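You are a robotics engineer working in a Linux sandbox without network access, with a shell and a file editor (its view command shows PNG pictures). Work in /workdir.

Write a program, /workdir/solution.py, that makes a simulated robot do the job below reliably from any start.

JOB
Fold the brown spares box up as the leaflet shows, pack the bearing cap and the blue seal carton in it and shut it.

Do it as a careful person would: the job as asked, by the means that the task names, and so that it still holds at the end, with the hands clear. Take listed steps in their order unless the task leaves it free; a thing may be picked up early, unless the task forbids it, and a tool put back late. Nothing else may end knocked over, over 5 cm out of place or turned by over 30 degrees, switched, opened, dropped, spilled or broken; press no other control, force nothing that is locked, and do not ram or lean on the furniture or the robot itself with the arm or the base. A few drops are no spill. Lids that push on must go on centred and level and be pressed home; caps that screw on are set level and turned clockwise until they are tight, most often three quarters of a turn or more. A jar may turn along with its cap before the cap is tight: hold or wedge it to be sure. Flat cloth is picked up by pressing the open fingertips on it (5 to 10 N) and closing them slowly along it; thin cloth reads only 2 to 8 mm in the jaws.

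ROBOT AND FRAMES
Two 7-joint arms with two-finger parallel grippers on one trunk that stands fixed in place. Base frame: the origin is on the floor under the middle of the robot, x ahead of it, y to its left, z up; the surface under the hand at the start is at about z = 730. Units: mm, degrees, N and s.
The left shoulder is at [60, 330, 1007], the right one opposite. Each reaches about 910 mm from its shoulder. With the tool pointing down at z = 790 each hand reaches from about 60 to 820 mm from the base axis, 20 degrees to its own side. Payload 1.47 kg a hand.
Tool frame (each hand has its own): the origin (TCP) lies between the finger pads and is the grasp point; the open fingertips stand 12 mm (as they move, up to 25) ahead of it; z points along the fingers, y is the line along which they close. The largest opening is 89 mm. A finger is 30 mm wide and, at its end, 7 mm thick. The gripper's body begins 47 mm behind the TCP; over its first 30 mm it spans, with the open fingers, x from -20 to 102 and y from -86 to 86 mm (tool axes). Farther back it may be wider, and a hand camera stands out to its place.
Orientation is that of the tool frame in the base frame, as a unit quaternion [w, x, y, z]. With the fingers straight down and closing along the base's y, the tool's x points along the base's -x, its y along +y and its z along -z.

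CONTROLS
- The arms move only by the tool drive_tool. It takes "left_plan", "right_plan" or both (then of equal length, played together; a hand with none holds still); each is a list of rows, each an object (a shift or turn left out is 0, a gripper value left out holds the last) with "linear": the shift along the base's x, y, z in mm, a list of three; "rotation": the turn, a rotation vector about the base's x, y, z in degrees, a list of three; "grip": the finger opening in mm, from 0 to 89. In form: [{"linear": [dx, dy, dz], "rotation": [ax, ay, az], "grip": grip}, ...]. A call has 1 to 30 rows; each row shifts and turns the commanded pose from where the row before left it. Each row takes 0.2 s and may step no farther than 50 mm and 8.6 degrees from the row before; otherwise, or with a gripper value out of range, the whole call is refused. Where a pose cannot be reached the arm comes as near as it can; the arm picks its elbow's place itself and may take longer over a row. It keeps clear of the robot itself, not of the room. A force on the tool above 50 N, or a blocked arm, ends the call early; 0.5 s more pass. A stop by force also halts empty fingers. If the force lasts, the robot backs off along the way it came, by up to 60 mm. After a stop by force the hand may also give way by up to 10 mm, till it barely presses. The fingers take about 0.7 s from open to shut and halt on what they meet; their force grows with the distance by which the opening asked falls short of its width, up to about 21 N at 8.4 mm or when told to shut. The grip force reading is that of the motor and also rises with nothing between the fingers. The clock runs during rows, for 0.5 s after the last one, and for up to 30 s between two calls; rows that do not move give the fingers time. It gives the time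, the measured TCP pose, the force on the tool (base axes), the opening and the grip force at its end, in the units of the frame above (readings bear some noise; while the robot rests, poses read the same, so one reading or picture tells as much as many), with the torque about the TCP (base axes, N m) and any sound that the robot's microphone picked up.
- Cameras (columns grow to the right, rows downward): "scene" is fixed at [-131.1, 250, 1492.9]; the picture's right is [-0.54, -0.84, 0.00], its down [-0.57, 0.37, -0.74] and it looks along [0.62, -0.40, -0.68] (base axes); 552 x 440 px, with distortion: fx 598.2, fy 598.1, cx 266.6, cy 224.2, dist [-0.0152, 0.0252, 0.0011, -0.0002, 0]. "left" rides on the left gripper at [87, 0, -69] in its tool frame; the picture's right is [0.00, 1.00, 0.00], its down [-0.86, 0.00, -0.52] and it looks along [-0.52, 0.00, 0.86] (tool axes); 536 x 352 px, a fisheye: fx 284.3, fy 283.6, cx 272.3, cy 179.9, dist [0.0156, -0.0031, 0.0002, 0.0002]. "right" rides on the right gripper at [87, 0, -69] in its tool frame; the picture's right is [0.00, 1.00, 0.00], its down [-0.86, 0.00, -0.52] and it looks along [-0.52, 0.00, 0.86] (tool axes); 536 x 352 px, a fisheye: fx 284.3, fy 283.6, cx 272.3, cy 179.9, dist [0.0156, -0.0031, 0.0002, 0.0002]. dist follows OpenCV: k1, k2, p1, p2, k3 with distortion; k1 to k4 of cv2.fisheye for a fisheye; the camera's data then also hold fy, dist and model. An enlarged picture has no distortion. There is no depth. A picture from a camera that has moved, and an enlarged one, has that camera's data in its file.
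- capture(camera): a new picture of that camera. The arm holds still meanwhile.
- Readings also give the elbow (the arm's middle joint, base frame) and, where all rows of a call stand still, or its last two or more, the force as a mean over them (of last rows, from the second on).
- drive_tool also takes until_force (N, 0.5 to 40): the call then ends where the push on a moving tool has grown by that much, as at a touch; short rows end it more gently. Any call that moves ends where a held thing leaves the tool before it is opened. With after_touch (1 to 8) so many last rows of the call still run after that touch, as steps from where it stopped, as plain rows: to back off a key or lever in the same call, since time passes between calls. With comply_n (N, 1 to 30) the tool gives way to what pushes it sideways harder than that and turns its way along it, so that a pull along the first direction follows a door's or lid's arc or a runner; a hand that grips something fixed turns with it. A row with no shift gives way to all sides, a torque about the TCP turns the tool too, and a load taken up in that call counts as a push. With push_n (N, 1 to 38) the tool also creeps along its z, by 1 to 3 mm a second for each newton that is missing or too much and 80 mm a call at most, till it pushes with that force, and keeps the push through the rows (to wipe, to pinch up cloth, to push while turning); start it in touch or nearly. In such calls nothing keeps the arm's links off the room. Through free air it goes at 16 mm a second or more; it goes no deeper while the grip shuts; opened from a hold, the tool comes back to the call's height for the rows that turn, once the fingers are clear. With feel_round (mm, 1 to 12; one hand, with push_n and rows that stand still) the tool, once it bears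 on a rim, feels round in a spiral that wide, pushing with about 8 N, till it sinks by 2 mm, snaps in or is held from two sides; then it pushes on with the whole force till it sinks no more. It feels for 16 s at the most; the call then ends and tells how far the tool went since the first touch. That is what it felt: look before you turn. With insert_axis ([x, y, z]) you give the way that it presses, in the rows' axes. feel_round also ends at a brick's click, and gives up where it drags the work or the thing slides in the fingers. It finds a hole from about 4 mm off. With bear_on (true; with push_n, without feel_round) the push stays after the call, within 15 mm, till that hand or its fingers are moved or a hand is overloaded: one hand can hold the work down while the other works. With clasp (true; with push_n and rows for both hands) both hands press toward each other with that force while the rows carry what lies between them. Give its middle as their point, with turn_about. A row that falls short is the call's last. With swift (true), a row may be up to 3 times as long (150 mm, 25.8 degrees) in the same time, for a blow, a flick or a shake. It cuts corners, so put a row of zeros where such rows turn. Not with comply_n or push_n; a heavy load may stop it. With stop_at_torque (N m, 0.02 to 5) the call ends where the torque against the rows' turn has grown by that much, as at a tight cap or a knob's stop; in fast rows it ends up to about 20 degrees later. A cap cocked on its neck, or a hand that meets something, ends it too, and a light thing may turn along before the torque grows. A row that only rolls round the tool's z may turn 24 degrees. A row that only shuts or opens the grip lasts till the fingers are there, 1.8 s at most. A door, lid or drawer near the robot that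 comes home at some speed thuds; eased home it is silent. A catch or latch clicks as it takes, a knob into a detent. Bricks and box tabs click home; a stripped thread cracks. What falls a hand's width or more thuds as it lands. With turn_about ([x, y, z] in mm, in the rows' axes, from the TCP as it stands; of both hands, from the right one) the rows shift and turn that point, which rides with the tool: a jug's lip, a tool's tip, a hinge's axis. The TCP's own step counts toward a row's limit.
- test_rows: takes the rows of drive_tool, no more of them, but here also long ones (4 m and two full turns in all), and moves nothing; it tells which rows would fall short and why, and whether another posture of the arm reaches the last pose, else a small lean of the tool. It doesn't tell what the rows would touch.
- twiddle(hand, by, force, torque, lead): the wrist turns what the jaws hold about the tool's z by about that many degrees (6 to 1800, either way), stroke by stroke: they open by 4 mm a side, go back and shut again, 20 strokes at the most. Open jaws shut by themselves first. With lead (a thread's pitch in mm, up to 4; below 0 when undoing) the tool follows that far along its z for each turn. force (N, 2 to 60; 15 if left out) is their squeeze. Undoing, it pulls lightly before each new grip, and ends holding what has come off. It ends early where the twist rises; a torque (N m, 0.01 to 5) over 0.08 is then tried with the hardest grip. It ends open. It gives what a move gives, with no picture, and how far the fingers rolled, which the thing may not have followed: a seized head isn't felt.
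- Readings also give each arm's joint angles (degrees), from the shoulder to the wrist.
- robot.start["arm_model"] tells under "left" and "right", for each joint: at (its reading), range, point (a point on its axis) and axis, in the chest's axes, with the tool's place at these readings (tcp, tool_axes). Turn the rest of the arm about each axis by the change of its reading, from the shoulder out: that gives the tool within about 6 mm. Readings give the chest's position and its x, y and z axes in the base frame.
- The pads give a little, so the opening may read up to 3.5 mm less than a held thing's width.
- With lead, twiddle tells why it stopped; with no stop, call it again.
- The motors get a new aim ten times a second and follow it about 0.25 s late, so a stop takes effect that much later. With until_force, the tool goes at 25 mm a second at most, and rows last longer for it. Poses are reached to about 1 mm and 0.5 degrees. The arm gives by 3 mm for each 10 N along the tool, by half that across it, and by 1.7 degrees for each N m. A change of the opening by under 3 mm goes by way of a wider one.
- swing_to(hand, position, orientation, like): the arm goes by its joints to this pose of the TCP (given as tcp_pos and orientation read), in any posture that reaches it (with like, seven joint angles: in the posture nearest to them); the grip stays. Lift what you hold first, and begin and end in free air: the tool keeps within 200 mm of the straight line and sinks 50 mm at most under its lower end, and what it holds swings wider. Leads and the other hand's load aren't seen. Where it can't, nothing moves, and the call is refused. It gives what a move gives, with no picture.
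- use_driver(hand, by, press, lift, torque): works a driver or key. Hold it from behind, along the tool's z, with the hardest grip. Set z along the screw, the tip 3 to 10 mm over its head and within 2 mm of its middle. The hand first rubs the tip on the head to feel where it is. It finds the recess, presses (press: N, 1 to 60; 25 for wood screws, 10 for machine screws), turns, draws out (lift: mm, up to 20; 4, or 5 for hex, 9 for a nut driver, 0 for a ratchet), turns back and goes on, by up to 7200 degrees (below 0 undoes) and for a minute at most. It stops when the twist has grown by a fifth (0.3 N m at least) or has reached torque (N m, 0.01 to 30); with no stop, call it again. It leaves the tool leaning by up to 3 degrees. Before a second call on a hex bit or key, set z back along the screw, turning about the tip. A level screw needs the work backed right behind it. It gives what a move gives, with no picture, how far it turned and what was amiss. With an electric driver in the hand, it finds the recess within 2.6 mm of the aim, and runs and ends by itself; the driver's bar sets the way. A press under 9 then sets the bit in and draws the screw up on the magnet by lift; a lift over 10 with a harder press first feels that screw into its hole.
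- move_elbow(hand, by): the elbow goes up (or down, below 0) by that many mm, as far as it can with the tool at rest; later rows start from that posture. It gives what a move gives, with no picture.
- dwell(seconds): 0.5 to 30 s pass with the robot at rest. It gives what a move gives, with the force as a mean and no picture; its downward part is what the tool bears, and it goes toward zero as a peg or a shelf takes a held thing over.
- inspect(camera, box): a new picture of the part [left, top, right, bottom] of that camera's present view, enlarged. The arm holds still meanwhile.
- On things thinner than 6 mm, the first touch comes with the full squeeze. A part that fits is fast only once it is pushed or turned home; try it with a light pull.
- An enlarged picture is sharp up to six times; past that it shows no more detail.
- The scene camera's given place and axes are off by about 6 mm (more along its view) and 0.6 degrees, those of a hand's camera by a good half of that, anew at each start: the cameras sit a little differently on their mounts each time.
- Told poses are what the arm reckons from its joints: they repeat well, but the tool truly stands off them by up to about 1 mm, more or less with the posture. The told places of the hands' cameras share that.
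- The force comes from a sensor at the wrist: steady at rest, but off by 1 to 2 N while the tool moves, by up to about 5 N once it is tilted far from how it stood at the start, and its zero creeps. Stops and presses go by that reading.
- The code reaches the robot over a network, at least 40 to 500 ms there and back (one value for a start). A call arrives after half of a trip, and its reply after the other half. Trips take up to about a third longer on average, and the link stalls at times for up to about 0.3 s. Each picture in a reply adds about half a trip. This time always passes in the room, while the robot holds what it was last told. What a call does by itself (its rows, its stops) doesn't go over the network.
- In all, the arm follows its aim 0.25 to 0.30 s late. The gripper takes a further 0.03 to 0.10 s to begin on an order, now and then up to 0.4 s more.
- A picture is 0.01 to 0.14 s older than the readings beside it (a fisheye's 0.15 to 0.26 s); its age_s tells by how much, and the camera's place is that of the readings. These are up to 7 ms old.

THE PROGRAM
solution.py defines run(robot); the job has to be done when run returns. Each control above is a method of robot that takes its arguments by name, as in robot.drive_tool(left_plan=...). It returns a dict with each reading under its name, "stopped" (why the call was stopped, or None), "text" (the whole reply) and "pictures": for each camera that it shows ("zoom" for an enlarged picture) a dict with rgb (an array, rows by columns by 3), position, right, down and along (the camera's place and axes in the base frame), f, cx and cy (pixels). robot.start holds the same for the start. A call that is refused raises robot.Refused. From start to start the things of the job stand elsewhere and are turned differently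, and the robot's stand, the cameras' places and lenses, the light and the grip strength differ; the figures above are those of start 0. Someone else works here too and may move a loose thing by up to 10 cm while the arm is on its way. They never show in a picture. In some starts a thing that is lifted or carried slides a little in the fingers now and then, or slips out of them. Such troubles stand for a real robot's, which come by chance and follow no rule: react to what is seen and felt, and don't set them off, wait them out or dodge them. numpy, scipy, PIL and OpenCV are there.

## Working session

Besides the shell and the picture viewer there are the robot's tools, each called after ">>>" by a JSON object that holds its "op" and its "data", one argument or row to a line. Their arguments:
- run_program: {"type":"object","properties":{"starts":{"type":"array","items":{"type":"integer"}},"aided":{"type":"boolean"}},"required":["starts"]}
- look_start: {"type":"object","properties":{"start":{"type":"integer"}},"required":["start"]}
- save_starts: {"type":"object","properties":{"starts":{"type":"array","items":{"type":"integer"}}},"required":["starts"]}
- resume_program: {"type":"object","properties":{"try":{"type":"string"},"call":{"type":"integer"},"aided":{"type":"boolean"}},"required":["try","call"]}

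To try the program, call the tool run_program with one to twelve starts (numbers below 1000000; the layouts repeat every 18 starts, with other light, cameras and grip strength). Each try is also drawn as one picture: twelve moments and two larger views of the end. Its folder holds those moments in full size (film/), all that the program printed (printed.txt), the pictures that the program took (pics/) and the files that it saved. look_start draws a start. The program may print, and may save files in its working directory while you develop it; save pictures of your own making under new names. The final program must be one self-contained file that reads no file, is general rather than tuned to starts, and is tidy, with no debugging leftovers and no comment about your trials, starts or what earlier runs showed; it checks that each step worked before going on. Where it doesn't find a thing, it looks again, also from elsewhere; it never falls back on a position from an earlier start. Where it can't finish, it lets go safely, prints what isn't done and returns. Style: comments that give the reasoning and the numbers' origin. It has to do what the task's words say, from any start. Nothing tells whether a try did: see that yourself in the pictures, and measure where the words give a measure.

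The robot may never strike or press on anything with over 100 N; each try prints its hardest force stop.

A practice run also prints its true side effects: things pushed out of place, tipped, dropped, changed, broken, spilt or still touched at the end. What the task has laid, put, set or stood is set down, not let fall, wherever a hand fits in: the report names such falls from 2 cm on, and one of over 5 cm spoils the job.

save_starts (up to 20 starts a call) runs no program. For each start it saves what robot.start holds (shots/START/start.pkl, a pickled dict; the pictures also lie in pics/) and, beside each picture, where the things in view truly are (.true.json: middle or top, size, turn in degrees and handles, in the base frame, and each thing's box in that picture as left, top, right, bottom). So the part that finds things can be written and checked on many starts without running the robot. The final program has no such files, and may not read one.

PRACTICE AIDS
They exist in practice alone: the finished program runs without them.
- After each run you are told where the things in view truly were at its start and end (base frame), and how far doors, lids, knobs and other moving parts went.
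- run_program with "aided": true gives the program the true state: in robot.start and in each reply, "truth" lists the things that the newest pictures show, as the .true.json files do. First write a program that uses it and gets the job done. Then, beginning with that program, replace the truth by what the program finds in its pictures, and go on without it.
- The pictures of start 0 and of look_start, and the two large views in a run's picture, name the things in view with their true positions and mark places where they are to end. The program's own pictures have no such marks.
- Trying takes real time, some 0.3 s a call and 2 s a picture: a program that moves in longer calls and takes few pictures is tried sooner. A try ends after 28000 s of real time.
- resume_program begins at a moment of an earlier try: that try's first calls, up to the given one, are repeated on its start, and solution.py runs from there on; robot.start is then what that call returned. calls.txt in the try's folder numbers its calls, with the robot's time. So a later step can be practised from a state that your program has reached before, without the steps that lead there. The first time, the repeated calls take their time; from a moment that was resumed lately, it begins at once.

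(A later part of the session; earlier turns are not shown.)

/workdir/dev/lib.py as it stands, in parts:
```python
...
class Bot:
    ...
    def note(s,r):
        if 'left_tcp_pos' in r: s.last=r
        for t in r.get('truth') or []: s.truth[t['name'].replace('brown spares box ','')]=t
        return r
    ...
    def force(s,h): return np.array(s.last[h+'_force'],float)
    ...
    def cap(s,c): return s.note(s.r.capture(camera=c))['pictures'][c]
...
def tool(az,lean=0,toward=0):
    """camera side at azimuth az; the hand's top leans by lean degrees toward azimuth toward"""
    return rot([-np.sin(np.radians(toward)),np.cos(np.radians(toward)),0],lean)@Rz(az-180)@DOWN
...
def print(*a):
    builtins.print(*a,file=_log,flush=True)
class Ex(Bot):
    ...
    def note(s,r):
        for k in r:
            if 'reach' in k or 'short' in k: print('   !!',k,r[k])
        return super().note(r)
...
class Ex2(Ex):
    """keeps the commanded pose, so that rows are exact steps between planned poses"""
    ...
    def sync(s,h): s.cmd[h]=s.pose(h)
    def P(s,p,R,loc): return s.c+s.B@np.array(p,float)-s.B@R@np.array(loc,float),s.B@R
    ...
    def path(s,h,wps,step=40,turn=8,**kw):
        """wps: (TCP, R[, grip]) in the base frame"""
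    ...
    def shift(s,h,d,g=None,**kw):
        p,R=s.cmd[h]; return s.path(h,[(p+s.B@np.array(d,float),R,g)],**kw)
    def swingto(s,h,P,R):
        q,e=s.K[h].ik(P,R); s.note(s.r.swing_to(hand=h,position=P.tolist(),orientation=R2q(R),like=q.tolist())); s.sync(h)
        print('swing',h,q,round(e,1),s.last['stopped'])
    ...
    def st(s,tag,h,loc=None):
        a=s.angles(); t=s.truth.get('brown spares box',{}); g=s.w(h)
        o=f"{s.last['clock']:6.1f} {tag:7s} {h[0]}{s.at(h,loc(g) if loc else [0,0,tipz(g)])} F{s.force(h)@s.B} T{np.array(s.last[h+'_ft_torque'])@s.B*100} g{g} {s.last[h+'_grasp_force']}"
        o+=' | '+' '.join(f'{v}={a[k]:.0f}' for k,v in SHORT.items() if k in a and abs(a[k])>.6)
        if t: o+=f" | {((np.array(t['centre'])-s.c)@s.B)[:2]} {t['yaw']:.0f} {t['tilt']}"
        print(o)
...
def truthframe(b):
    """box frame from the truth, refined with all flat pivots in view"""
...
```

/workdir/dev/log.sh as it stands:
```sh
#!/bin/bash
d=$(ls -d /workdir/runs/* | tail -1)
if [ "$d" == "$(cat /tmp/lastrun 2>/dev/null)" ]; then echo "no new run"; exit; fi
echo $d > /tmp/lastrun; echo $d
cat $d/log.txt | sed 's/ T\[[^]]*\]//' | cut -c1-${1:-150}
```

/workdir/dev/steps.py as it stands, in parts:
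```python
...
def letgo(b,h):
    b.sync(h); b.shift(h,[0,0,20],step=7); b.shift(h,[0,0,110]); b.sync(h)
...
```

```bash
cd /workdir && dev/log.sh 200 | sed 's/Ls=.*LB=8. RB=8.//'; tail -1 runs/036*/calls.txt
```

```text
/workdir/runs/036_start9
swing left [ 32.6   4.7  -0.  125.8   0.   49.6  23.3] 0.0 None
339 grip l[-0.9 82. 20.4] F[-0. 0.2 -0.3] g9.6 o[0 0 1]| fw=90 wt=79 iw=102 Lw=81 fl=89|[-4 -2] 171
342 drag l[ 24.2 182.5 20.5] F[-0.2 -0. -0.6] g9.6 o[ 0 -1 1]| fw=90 wt=79 iw=102 Lw=81 fl=89|[21 98] 171
swing left [ 39.9  15.    0.1 117.4  30.1  40.   98.6] 0.0 None
353 hold l[ 2.5 -151.1 2. ] F[-10.4 5.2 28.1] g0.0 o[0 0 1]| fw=90 wt=79 iw=100 Lw=81 fl=89|[ 2 -2] 171
355 hold l[ 2.4 -151. 1.9] F[-1.2 -0.3 29.5] g0.0 o[0 0 1]| fw=90 wt=79 iw=100 Lw=81 fl=89|[ 2 -2] 171
scoop right lid wing 1 20
swing right [ 37.8 -16.4  -0.1 148.9  -7.4  49.7 146.6] 0.0 None
top 3.6 table 0.6 True
366 edge r[-44. 2.4 0.6] F[ 0.1 -0.1 1. ] g74.8 o[ 0 -1 28]| fw=90 wt=79 iw=100 Lw=81 fl=89|[ 97 232] 171
367 pre r[-42.4 2.5 -0.4] F[-8.6 0.3 5. ] g77.7 o[ 0 -1 27]| fw=90 wt=79 iw=100 Lw=81 fl=89|[ 97 232] 171
dz 1.2
374 lift r[-33.1 -29.3 24.3] F[-6.1 -1.6 -1.7] g76.3 o[ 1 0 28]| fw=90 wt=79 iw=100 Lw=81 Rw=32 fl=89|[ 96 232] 172
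378 th162 r[ 36.4 -27.9 30.4] F[-0.6 -0.4 4.4] g25.2 o[ 1 -1 28]| fw=90 wt=79 iw=100 Lw=81 Rw=158 fl=89|[ 96 232] 172
383 off r[-23.9 -28.4 127.2] F[-0. 0.3 0.6] g24.9 o[ 2 -1 27]| fw=90 wt=79 iw=100 Lw=81 Rw=81 fl=89|[ 96 232] 172
swing left [ 18.    5.    0.1 129.3  34.8  46.8  75.2] 0.0 None
393 hold l[ 0.8 29.8 2.2] F[-11. 3.1 28.4] g0.0 o[0 0 1]| fw=90 wt=79 iw=100 Lw=81 Rw=81 fl=89|[-6 3] 171
395 hold l[ 0.8 29.8 2.2] F[-0.3 -1.6 27.9] g0.0 o[0 0 1]| fw=90 wt=79 iw=100 Lw=81 Rw=81 fl=89|[-6 3] 171
215 395.5 s capture
```

```bash
cd /workdir && cat >> dev/steps.py <<'EOF'
arc=lambda cy,cz,r,t:(cy+r*np.cos(np.radians(t)),cz+r*np.sin(np.radians(t)))
def lid1(b,h):
    b.c,b.B=truthframe(b); L=[0,0,25]
    def G(t,g):
        y,z=arc(-86.6,1.5,214,180-t); u=np.array([np.sin(np.radians(t)),np.cos(np.radians(t))])*14
        return (*b.P([0,y+u[0],z+u[1]],tool(0,t*.75,90),L),g)
    b.swingto(h,*b.P([0,-300,130],tool(0),L))
    b.path(h,[(*b.P([0,-300,100],tool(0),L),45),G(0,45)]); b.path(h,[G(0,0)]); b.st('pinch',h)
    b.path(h,[G(t,0) for t in np.linspace(4,44,9)]); b.st('lift',h)
    b.path(h,[G(t,0) for t in np.linspace(38,20,4)]); b.st('lower',h)
    b.path(h,[G(20,45)]); b.shift(h,[0,10,70]); b.st('off',h)
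    W=lambda y,z,l:(*b.P([0,y,z],tool(0,l,-90),L),0)
    b.path(h,[W(-345,170,20),W(-345,25,35),W(-305,25,35)],step=30); b.st('under',h)
    b.path(h,[W(*arc(-86.6,1.5,200,180-t),np.interp(t,[10,50,90],[35,30,10])) for t in np.linspace(10,50,8)]); b.st('up',h)
    b.path(h,[W(*arc(-86.6,1.5,190,180-t),np.interp(t,[10,50,90],[35,30,10])) for t in np.linspace(56,86,6)]); b.st('up',h)
    b.path(h,[W(*arc(-86.6,52.4,135,t),10) for t in np.linspace(90,55,6)]); b.st('over',h)
    b.path(h,[W(*arc(-86.6,52.4,135,t),10) for t in np.linspace(65,140,8)]); b.st('rest',h)
def horn(b,h,N=12):
    b.c,b.B=truthframe(b); R=tool(90,20,90); loc=[-15,0,25]
    b.path(h,[(*b.P([0,74,110],R,loc),0),b.P([0,74,66],R,loc)],step=25); F0=b.force(h)
    b.shift(h,[0,0,-14],step=2,until_force=3); b.st('horn',h,lambda g:loc); d=np.zeros(3)
    for i in range(3):
        b.note(b.r.drive_tool(**{h+'_plan':[{'linear':(b.B@d).tolist()}]+[{'linear':[0,0,0]}]*5},push_n=N,insert_axis=[0,0,-1],bear_on=True))
        F=(b.force(h)-F0)@b.B; b.st('hold',h,lambda g:loc)
        if abs(F[2]-N)<3 and np.hypot(*F[:2])<2: break
        d=np.array([F[0]/1.5,F[1]/1.5,0])
def lid2(b,h):
    b.c,b.B=truthframe(b); L=[0,0,25]
    W=lambda t,r,l=10:(*b.P([0,*arc(-86.6,52.4,r,t)]+2.5*np.array([0,-np.sin(np.radians(t)),np.cos(np.radians(t))]),tool(0,l,-90),L),0)
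    b.path(h,[W(t,np.interp(t,[50,110],[115,130])) for t in np.linspace(135,50,10)]); b.st('shut',h)
    for t in (42,35,28,22,16,10):
        b.path(h,[W(t,110)]); b.st('shut',h)
    return W
EOF
cat > solution.py <<'EOF'
import sys; sys.path.insert(0,'/workdir/dev')
from steps import *
def run(robot):
    b=Ex2(robot); b.cap('scene'); h='right'
    lid1(b,h); b.cap('scene'); b.c,b.B=truthframe(b)
    b.sync('left'); b.shift('left',[0,0,20],step=7); b.shift('left',[0,20,70]); b.sync('left')
    horn(b,'left'); b.cap('scene'); W=lid2(b,h); b.cap('scene'); b.cap('left')
    letgo(b,'left'); b.shift('left',[0,100,0])
    for t in (6,3,0,-2): r=b.path(h,[W(t,110)]); b.st('home',h)
    print(r['text'][-300:])
    b.note(robot.dwell(seconds=3))
    b.path(h,[W(t,110) for t in (5,10,20,30,45)]); b.st('off',h); b.shift(h,[0,-60,80]);b.note(robot.dwell(seconds=5)); b.cap('scene'); b.st('end',h)
EOF
```

```text
(no output)
```

>>> {"op": "resume_program", "data": {
  "try": "036_start9",
  "call": 215,
  "aided": true
}}

```text
start 9: the program ran to its end; ended at 465 s after 42 calls; force stops 0; side effects: none; picture: runs/037_start9/film.png
truly, at the start (base frame, mm): brown spares box middle [441.0, -4.0, 731.0], turned 171.0 degrees; bearing cap middle [689.0, 107.0, 742.0], turned -1.0 degrees; brown spares box inside top [441.0, -5.0, 733.0], turned 171.0 degrees; blue seal carton middle [508.0, 283.0, 741.0], turned 109.0 degrees; brown spares box back wall middle [423.0, -115.0, 731.0], turned to -0.0 degrees (shut 90.0, open 0.0); brown spares box left back ear middle [549.0, -134.0, 731.0], turned to 0.0 degrees (shut 90.0, open 0.0); brown spares box lid middle [406.0, -220.0, 731.0], turned to 0.0 degrees (shut 90.0, open 0.0); brown spares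 box left side middle [567.0, -24.0, 731.0], turned to 0.0 degrees (shut 90.0, open 0.0); brown spares box left lid wing middle [521.0, -242.0, 731.0], turned to 0.0 degrees (shut 90.0, open 0.0); brown spares box right back ear middle [298.0, -94.0, 731.0], turned to 0.0 degrees (shut 90.0, open 0.0); brown spares box right lid wing middle [290.0, -205.0, 731.0], turned to 0.0 degrees (shut 90.0, open 0.0); brown spares box right side middle [315.0, 16.0, 731.0], turned to 0.0 degrees (shut 90.0, open 0.0); brown spares box inner wall middle [468.0, 164.0, 731.0], turned to -0.0 degrees (shut 90.0, open 0.0); brown spares box wall top middle [463.0, 136.0, 731.0], turned to -0.0 degrees (shut 90.0, open 0.0); brown spares box front wall middle [459.0, 107.0, 731.0], turned to -0.0 degrees (shut 90.0, open 0.0); brown spares box lid flap middle [390.0, -321.0, 731.0], turned to 0.0 degrees (shut 90.0, open 0.0)
truly, at the end (base frame, mm): brown spares box middle [466.0, 96.0, 731.0], turned 172.0 degrees; bearing cap middle [689.0, 107.0, 742.0], turned -1.0 degrees; brown spares box inside top [465.0, 95.0, 733.0], turned 172.0 degrees; blue seal carton middle [508.0, 283.0, 741.0], turned 109.0 degrees; brown spares box wall top middle [477.0, 179.0, 783.0], turned to 80.5 degrees (shut 90.0, open 0.0); brown spares box front wall middle [478.0, 182.0, 757.0], turned to 89.5 degrees (shut 90.0, open 0.0); brown spares box inner wall middle [477.0, 175.0, 759.0], turned to 98.6 degrees (shut 90.0, open 0.0); brown spares box left front ear middle [549.0, 169.0, 758.0], turned to 89.6 degrees (shut 90.0, open 0.0); brown spares box right back ear middle [381.0, 22.0, 758.0], turned to 85.1 degrees (shut 90.0, open 0.0); brown spares box left back ear middle [526.0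, 1.0, 758.0], turned to 84.6 degrees (shut 90.0, open 0.0); brown spares box back wall middle [450.0, -14.0, 735.0], turned to 8.3 degrees (shut 90.0, open 0.0); brown spares box right side middle [364.0, 111.0, 757.0], turned to 88.7 degrees (shut 90.0, open 0.0); brown spares box left side middle [567.0, 82.0, 757.0], turned to 88.7 degrees (shut 90.0, open 0.0); gauge caddy middle [491.0, 445.0, 748.0], turned -90.0 degrees; brown spares box lid middle [435.0, -120.0, 749.0], turned to -1.1 degrees (shut 90.0, open 0.0); brown spares box right lid wing middle [336.0, -106.0, 769.0], turned to 81.2 degrees (shut 90.0, open 0.0)
truly, parts that move: brown spares box back wall turns from 90 (shut) to 0 (open) degrees: -0 at the start, -0.1 to 33.8 on the way, 8.3 at the end; brown spares box left back ear turns from 90 (shut) to 0 (open) degrees: 0 at the start, 0 to 84.7 on the way, 84.6 at the end; brown spares box lid turns from 90 (shut) to 0 (open) degrees: 0 at the start, -1.5 to 13 on the way, -1.1 at the end; brown spares box left side turns from 90 (shut) to 0 (open) degrees: 0 at the start, 0 to 88.7 on the way, 88.7 at the end; brown spares box left lid wing turns from 90 (shut) to 0 (open) degrees: 0 at the start, 0 to 81.1 on the way, 80.9 at the end; brown spares box right back ear turns from 90 (shut) to 0 (open) degrees: 0 at the start, 0 to 85.2 on the way, 85.1 at the end; brown spares box right lid wing turns from 90 (shut) to 0 (open) degrees: 0 at the start, 0 to 158 on the way, 81.2 at the end; brown spares box right side turns from 90 (shut) to 0 (open) degrees: 0 at the start, 0 to 89.1 on the way, 88.7 at the end
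```

```bash
cd /workdir && dev/log.sh 200 | sed 's/Ls=.*LF=.. RF=..//;s/fw=.*iw=[0-9]*//'
```

```text
/workdir/runs/037_start9
swing right [ 19.4  -9.2   0.  141.5   0.   47.7  27.9] 0.0 None
403 pinch r[ -0.6 -300.4 15.9] F[-0.8 0.8 0.7] g3.2 o[ 0 -2 28]|Ls=89 Rs=89 LB=85 RB=85 wt=79 iw=100 Lw=81 Rw=81 fl=89|[0 0] 171
406 lift r[ -0.6 -232.7 160.7] F[ 0.4 -3.6 2.9] g3.2 o[ 0 -2 28]|Ls=89 Rs=89 LB=85 RB=85 wt=79 iw=100 bw=34 lid=13 Lw=81 Rw=81 fl=76|[0 0] 171
408 lower r[ 0.1 -283.3 88.7] F[ 0.7 -2.1 1.7] g3.2 o[ 0 -1 28]|Ls=89 Rs=89 LB=85 RB=85 wt=79 iw=100 bw=17 lid=4 Lw=81 Rw=81 fl=84|[0 0] 172
410 off r[ -0.4 -272.8 160.1] F[ 0.6 -0.1 0.9] g44.7 o[ 0 -1 27]|Ls=89 Rs=89 LB=85 RB=85 wt=79 iw=100 bw=6 lid=-2 Lw=81 Rw=81 fl=84|[0 0] 172
414 under r[ 0. -305. 25.] F[-1. -0.9 1.3] g0.0 o[ 0 -2 27]|Ls=89 Rs=89 LB=85 RB=85 wt=79 iw=100 bw=6 lid=-2 Lw=81 Rw=81 fl=89|[0 0] 172
416 up r[ -1.1 -215.3 154.9] F[-1.5 0.3 0.7] g0.0 o[ 0 -1 27]|Ls=89 Rs=89 LB=85 RB=85 wt=79 iw=100 bw=9 Lw=81 Rw=81 fl=90|[0 1] 172
418 up r[ -0.6 -100.2 191.2] F[-0.3 0.4 0.8] g0.0 o[ 0 -1 28]|Ls=89 Rs=89 LB=85 RB=85 wt=79 iw=100 bw=9 Lw=81 Rw=81 fl=90|[0 1] 172
420 over r[ 0. -9.5 162.9] F[-0.3 0.1 0.8] g0.0 o[ 0 -1 28]|Ls=89 Rs=89 LB=85 RB=85 wt=79 iw=100 bw=9 Lw=81 Rw=81 fl=90|[0 1] 172
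422 rest r[ -0.3 -190.3 139.4] F[-0.8 -0. 0.3] g0.0 o[-1 -1 28]|Ls=89 Rs=89 LB=85 RB=85 wt=79 iw=100 bw=9 Lw=81 Rw=81 fl=90|[0 1] 172
429 horn l[ 0.7 74.1 57.7] F[0. 0. 0.2] g0.0 o[-1 0 1]|Ls=89 Rs=89 LB=85 RB=85 wt=79 iw=100 bw=8 lid=-1 Lw=81 Rw=81 fl=90|[0 0] 172
431 hold l[ 1.3 74.1 57.4] F[-4.4 1.8 10.5] g0.0 o[0 0 1]|Ls=89 Rs=89 LB=85 RB=85 wt=80 iw=99 bw=8 lid=-1 Lw=81 Rw=81 fl=90|[0 0] 172
433 hold l[ 1.3 74.3 57.2] F[-1.1 -0.6 14.1] g0.0 o[0 0 1]|Ls=89 Rs=89 LB=85 RB=85 wt=80 iw=99 bw=8 lid=-1 Lw=81 Rw=81 fl=90|[0 0] 172
437 shut r[ -0.1 -14.6 142.3] F[-0.3 0.2 0.6] g0.0 o[ 0 -1 12]|Ls=89 Rs=89 LB=85 RB=85 wt=80 iw=99 bw=8 lid=-1 Lw=81 Rw=81 fl=90|[0 0] 172
438 shut r[ -0.3 -6.4 129.2] F[-0.6 0.2 0.8] g0.0 o[ 0 -1 12]|Ls=89 Rs=89 LB=85 RB=85 wt=80 iw=99 bw=8 lid=-1 Lw=81 Rw=81 fl=90|[0 0] 172
439 shut r[ 0.1 2.1 118.4] F[-0.5 0.3 0.8] g0.0 o[ 0 -1 12]|Ls=89 Rs=89 LB=85 RB=85 wt=80 iw=99 bw=8 lid=-1 Lw=81 Rw=81 fl=90|[0 0] 172
440 shut r[ -0.9 9.6 106.1] F[-0.8 0.2 0.5] g0.0 o[ 0 -1 12]|Ls=89 Rs=89 LB=85 RB=85 wt=80 iw=99 bw=8 lid=-1 Lw=81 Rw=81 fl=90|[0 0] 172
441 shut r[-0.9 14.7 96.7] F[-0.3 0.3 0.6] g0.0 o[ 0 -1 12]|Ls=89 Rs=89 LB=85 RB=85 wt=80 iw=99 bw=8 lid=-1 Lw=81 Rw=81 fl=90|[0 0] 172
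442 shut r[-0.9 18.6 86.4] F[-0.3 0.3 0.7] g0.0 o[ 0 -1 12]|Ls=89 Rs=89 LB=85 RB=85 wt=80 iw=99 bw=8 lid=-1 Lw=81 Rw=81 fl=90|[0 0] 172
443 shut r[-0.5 21.5 74.8] F[-0.5 0.2 0.5] g0.0 o[ 0 0 12]|Ls=89 Rs=89 LB=85 RB=85 wt=80 iw=99 bw=8 lid=-1 Lw=81 Rw=81 fl=90|[0 0] 172
449 home r[-0.1 22.2 67. ] F[-0.4 0.2 0.7] g0.0 o[0 0 0]|Ls=89 Rs=89 LB=85 RB=85  bw=8 lid=-1 Lw=81 Rw=81 fl=90|[ 0 -1] 172
450 home r[-0.5 23.1 61.1] F[-0.4 0.5 0.8] g0.0 o[0 0 0]|Ls=89 Rs=89 LB=85 RB=85  bw=8 lid=-1 Lw=81 Rw=81 fl=90|[ 0 -1] 172
451 home r[-0.1 23.1 55.4] F[-0.5 0.3 1. ] g0.0 o[0 0 0]|Ls=89 Rs=89 LB=85 RB=85  bw=8 lid=-1 Lw=81 Rw=81 fl=90|[ 0 -1] 172
452 home r[-0.1 23.2 51.8] F[-0.4 0.1 0.8] g0.0 o[0 0 0]|Ls=89 Rs=89 LB=85 RB=85  bw=8 lid=-1 Lw=81 Rw=81 fl=90|[ 0 -1] 172
_width: 0.0
right_grasp_force: 18.2
right_joint angles: [46.2, 31.7, -0.1, 103.6, 9.8, 36.9, 47.0]
right_elbow: [197.9, -186.8, 1229.1]
right joints allow a turn about the tool's z of: [150.0, -260.0]
chest position: [-0.1, 0.1, 1007.1]
chest axes: [[1.0, 0.0, 0.0], [0.0, 1.0, 0.0], [0.0, 0.0, 1.0]]
458 off r[ -0.7 -11.1 132. ] F[-0.5 0.1 0.5] g0.0 o[-1 0 0]|Ls=89 Rs=89 LB=85 RB=85  bw=8 lid=-1 Lw=81 Rw=81 fl=90|[ 0 -1] 172
465 end r[ -0.6 -70.6 212.2] F[-0.4 0.2 0.7] g0.0 o[0 0 0]|Ls=89 Rs=89 LB=85 RB=85  bw=8 lid=-1 Lw=81 Rw=81 fl=90|[ 0 -1] 172
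```

```bash
cd /workdir && python3 - <<'EOF'
s=open('/workdir/dev/steps.py').read()
s=s.replace("np.linspace(4,44,9)","np.linspace(4,52,10)").replace("np.linspace(38,20,4)","np.linspace(45,22,4)").replace("G(20,45)","G(22,45)")
s=s.replace("W(-345,25,35),W(-305,25,35)","W(-345,8,35),W(-293,8,35)").replace("np.linspace(10,50,8)","np.linspace(5,50,9)")
open('/workdir/dev/steps.py','w').write(s)
EOF
```

```text
(no output)
```

>>> {"op": "resume_program", "data": {
  "try": "036_start9",
  "call": 215,
  "aided": true
}}

```text
start 9: the program ran to its end; ended at 466 s after 42 calls; force stops 0; side effects: none; picture: runs/038_start9/film.png
truly, at the start (base frame, mm): brown spares box middle [441.0, -4.0, 731.0], turned 171.0 degrees; bearing cap middle [689.0, 107.0, 742.0], turned -1.0 degrees; brown spares box inside top [441.0, -5.0, 733.0], turned 171.0 degrees; blue seal carton middle [508.0, 283.0, 741.0], turned 109.0 degrees; brown spares box back wall middle [423.0, -115.0, 731.0], turned to -0.0 degrees (shut 90.0, open 0.0); brown spares box left back ear middle [549.0, -134.0, 731.0], turned to 0.0 degrees (shut 90.0, open 0.0); brown spares box lid middle [406.0, -220.0, 731.0], turned to 0.0 degrees (shut 90.0, open 0.0); brown spares box left side middle [567.0, -24.0, 731.0], turned to 0.0 degrees (shut 90.0, open 0.0); brown spares box left lid wing middle [521.0, -242.0, 731.0], turned to 0.0 degrees (shut 90.0, open 0.0); brown spares box right back ear middle [298.0, -94.0, 731.0], turned to 0.0 degrees (shut 90.0, open 0.0); brown spares box right lid wing middle [290.0, -205.0, 731.0], turned to 0.0 degrees (shut 90.0, open 0.0); brown spares box right side middle [315.0, 16.0, 731.0], turned to 0.0 degrees (shut 90.0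, open 0.0); brown spares box inner wall middle [468.0, 164.0, 731.0], turned to -0.0 degrees (shut 90.0, open 0.0); brown spares box wall top middle [463.0, 136.0, 731.0], turned to -0.0 degrees (shut 90.0, open 0.0); brown spares box front wall middle [459.0, 107.0, 731.0], turned to -0.0 degrees (shut 90.0, open 0.0); brown spares box lid flap middle [390.0, -321.0, 731.0], turned to 0.0 degrees (shut 90.0, open 0.0)
truly, at the end (base frame, mm): brown spares box middle [469.0, 111.0, 731.0], turned 172.0 degrees; bearing cap middle [689.0, 107.0, 742.0], turned -1.0 degrees; blue seal carton middle [508.0, 283.0, 741.0], turned 109.0 degrees; brown spares box wall top middle [481.0, 194.0, 783.0], turned to 80.5 degrees (shut 90.0, open 0.0); brown spares box lid middle [469.0, 107.0, 781.0], turned to 90.9 degrees (shut 90.0, open 0.0); brown spares box front wall middle [481.0, 197.0, 757.0], turned to 89.5 degrees (shut 90.0, open 0.0); brown spares box inner wall middle [480.0, 190.0, 759.0], turned to 98.6 degrees (shut 90.0, open 0.0); brown spares box lid flap middle [480.0, 187.0, 758.0], turned to 89.5 degrees (shut 90.0, open 0.0); brown spares box back wall middle [457.0, 26.0, 757.0], turned to 90.4 degrees (shut 90.0, open 0.0); brown spares box left front ear middle [553.0, 184.0, 757.0], turned to 89.6 degrees (shut 90.0, open 0.0); gauge caddy middle [491.0, 445.0, 748.0], turned -90.0 degrees; brown spares box left lid wing middle [566.0, 96.0, 761.0], turned to 87.9 degrees (shut 90.0, open 0.0); brown spares box right lid wing middle [372.0, 123.0, 761.0], turned to 87.9 degrees (shut 90.0, open 0.0); brown spares box left side middle [570.0, 97.0, 757.0], turned to 89.3 degrees (shut 90.0, open 0.0); brown spares box right side middle [368.0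, 125.0, 757.0], turned to 89.3 degrees (shut 90.0, open 0.0); green stock carton middle [838.0, 310.0, 745.0], turned -94.0 degrees
truly, parts that move: brown spares box back wall turns from 90 (shut) to 0 (open) degrees: -0 at the start, -0 to 90.5 on the way, 90.4 at the end; brown spares box left back ear turns from 90 (shut) to 0 (open) degrees: 0 at the start, 0 to 90 on the way, 89.9 at the end; brown spares box lid turns from 90 (shut) to 0 (open) degrees: 0 at the start, -1.1 to 90.9 on the way, 90.9 at the end; brown spares box left side turns from 90 (shut) to 0 (open) degrees: 0 at the start, 0 to 89.3 on the way, 89.3 at the end; brown spares box left lid wing turns from 90 (shut) to 0 (open) degrees: 0 at the start, 0 to 87.9 on the way, 87.9 at the end; brown spares box right back ear turns from 90 (shut) to 0 (open) degrees: 0 at the start, 0 to 90 on the way, 89.9 at the end; brown spares box right lid wing turns from 90 (shut) to 0 (open) degrees: 0 at the start, 0 to 87.9 on the way, 87.9 at the end; brown spares box right side turns from 90 (shut) to 0 (open) degrees: 0 at the start, 0 to 89.3 on the way, 89.3 at the end
```

```bash
cd /workdir && dev/log.sh 200 | sed 's/Ls=.. Rs=..//;s/LF=.. RF=..//;s/fw=[0-9]*//;s/wt=[0-9]* iw=[0-9]*//'
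```

```text
/workdir/runs/038_start9
swing right [ 19.4  -9.2   0.  141.5   0.   47.7  28. ] 0.0 None
403 pinch r[ -0.2 -300.2 15.6] F[-2.3 1.2 0.7] g2.9 o[ 0 -2 28]| LB=85 RB=85   Lw=81 Rw=81 fl=90|[0 0] 171
406 lift r[ -0.1 -208.7 180. ] F[-0.4 -4. 4.2] g3.2 o[ 0 -2 27]| LB=85 RB=85   bw=41 lid=14 Lw=81 Rw=81 fl=74|[0 0] 171
407 lower r[ 0.9 -280.3 95.1] F[ 1.7 -3.6 2.2] g3.2 o[ 0 -1 28]| LB=85 RB=85   bw=20 lid=3 Lw=81 Rw=81 fl=84|[0 0] 172
410 off r[ -0.4 -269.1 165.3] F[ 0.4 -0.4 0.8] g44.7 o[ 0 -1 27]| LB=85 RB=85   bw=10 lid=-1 Lw=81 Rw=81 fl=84|[0 0] 172
414 under r[ 0.6 -293.9 7.4] F[-0.9 -1.9 1. ] g0.0 o[ 0 -2 27]| LB=85 RB=85   bw=10 lid=-1 Lw=81 Rw=81 fl=87|[0 0] 172
416 up r[ 0.1 -215. 154.9] F[-1.5 -0.2 0. ] g0.0 o[ 0 -1 27]| LB=86 RB=86   bw=46 lid=11 Lw=81 Rw=81 fl=88|[0 0] 172
418 up r[ 0.5 -99.9 190.7] F[-0.2 -0.4 0.6] g0.0 o[ 0 -1 27]| LB=89 RB=89   bw=82 lid=10 Lw=81 Rw=81 fl=88|[0 0] 172
420 over r[ 0.7 -8.9 163. ] F[-0.6 -0.7 1.2] g0.0 o[ 0 -1 28]| LB=90 RB=90   bw=90 lid=36 Lw=81 Rw=81 fl=88|[0 0] 172
423 rest r[ 1.8 -191.5 142.4] F[-0.6 -2.5 6.3] g0.0 o[ 0 -1 28]| LB=85 RB=86   bw=43 lid=25 Lw=81 Rw=81 fl=88|[0 0] 172
430 horn l[ 0.4 74.1 58.1] F[ 0. -0.1 0. ] g0.0 o[-1 0 1]| LB=86 RB=86   bw=46 lid=16 Lw=81 Rw=81 fl=88|[0 0] 172
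432 hold l[ 1. 74.3 57.7] F[-3.6 0.5 11.8] g0.0 o[0 0 1]| LB=86 RB=86   bw=46 lid=15 Lw=81 Rw=81 fl=88|[0 0] 172
434 hold l[ 1. 74.3 57.6] F[-0.3 -0.7 11.7] g0.0 o[0 0 1]| LB=86 RB=86   bw=46 lid=15 Lw=81 Rw=81 fl=88|[0 0] 172
437 shut r[ 0.3 -14.5 142.7] F[ 0.1 -0.6 2.1] g0.0 o[ 0 0 12]| LB=90 RB=90   bw=90 lid=40 Lw=81 Rw=81 fl=88|[0 0] 172
438 shut r[ -0.1 -6.7 128.8] F[-1.3 -0.8 2.1] g0.0 o[ 0 0 12]| LB=90 RB=90   bw=90 lid=47 Lw=85 Rw=85 fl=88|[0 0] 172
439 shut r[ 0.8 1.2 118.3] F[-0.1 -0.8 1.9] g0.0 o[-1 0 12]| LB=90 RB=90   bw=90 lid=54 Lw=87 Rw=87 fl=88|[0 0] 172
440 shut r[ 0.6 8.8 106.8] F[ 0.6 -0.7 2. ] g0.0 o[ 0 0 12]| LB=90 RB=90   bw=90 lid=61 Lw=87 Rw=87 fl=88|[0 0] 172
441 shut r[ 0.1 14.2 96.9] F[-1. -2.1 2.8] g0.0 o[-1 1 11]| LB=90 RB=90   bw=90 lid=67 Lw=87 Rw=87 fl=92|[0 0] 172
442 shut r[ 0.5 18. 85.5] F[-0.8 -1.2 2.3] g0.0 o[ 0 1 11]| LB=90 RB=90   bw=90 lid=73 Lw=87 Rw=87 fl=103|[0 0] 172
443 shut r[ 0.6 21.1 75.3] F[0.2 0.3 2.7] g0.0 o[ 0 1 11]| LB=90 RB=90   bw=90 lid=78 Lw=87 Rw=87 fl=103|[0 0] 172
449 home r[ 0.8 22.7 66.7] F[0.5 0.4 2.4] g0.0 o[0 0 0]| LB=90 RB=90   bw=90 lid=83 Lw=88 Rw=88 fl=95|[0 0] 172
450 home r[ 0.5 23.1 61.1] F[0. 1.2 2.6] g0.0 o[0 0 0]| LB=90 RB=90   bw=90 lid=86 Lw=88 Rw=88 fl=94|[0 0] 172
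451 home r[ 0.3 23.3 55.5] F[0. 1.4 2.6] g0.0 o[0 0 0]| LB=90 RB=90   bw=90 lid=89 Lw=88 Rw=88 fl=91|[0 0] 172
452 home r[ 0.2 23.4 52.2] F[-0.4 0.8 3.3] g0.0 o[0 0 0]| LB=90 RB=90   bw=90 lid=90 Lw=88 Rw=88 fl=90|[0 0] 172
r_width: 0.0
right_grasp_force: 17.4
right_joint angles: [46.0, 33.8, 1.0, 100.1, 8.2, 38.1, 48.9]
right_elbow: [202.9, -180.9, 1221.2]
right joints allow a turn about the tool's z of: [150.0, -260.0]
chest position: [-0.1, 0.1, 1007.1]
chest axes: [[1.0, 0.0, 0.0], [0.0, 1.0, 0.0], [0.0, 0.0, 1.0]]
458 off r[ 0.5 -11.4 131.8] F[-0.4 0.4 0.8] g0.0 o[0 0 0]| LB=90 RB=90   bw=90 lid=91 Lw=88 Rw=88 fl=90|[0 0] 172
465 end r[ 0.9 -70.7 212. ] F[-0.3 0.3 0.7] g0.0 o[ 0 0 -1]| LB=90 RB=90   bw=90 lid=91 Lw=88 Rw=88 fl=90|[0 0] 172
```

View /workdir/runs/038_start9/film.png

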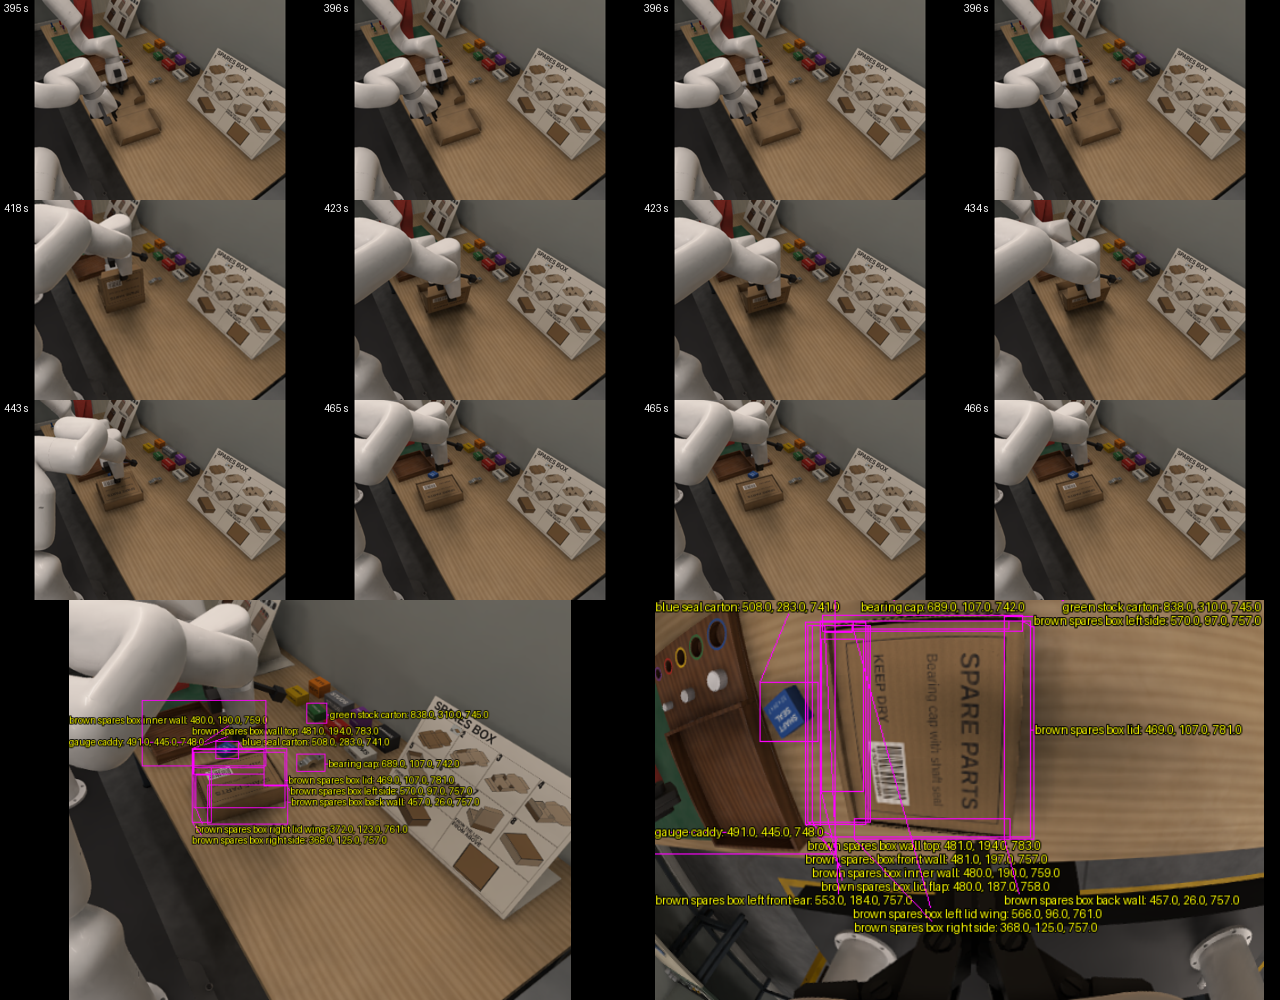

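```bash
cd /workdir
cp dev/steps.py dev/steps_v1.py; cat runs/038_start9/calls.txt | tail -20 | tr '\n' ';'
```

```text
238 438.0 s drive_tool;239 439.0 s drive_tool;240 440.0 s drive_tool;241 441.0 s drive_tool;242 442.1 s drive_tool;243 443.1 s drive_tool;244 443.3 s capture;245 443.7 s capture;246 445.3 s drive_tool;247 446.7 s drive_tool;248 448.1 s drive_tool;249 449.2 s drive_tool;250 450.2 s drive_tool;251 451.2 s drive_tool;252 452.2 s drive_tool;253 456.0 s dwell;254 457.9 s drive_tool;255 459.4 s drive_tool;256 465.1 s dwell;257 465.4 s capture;
```

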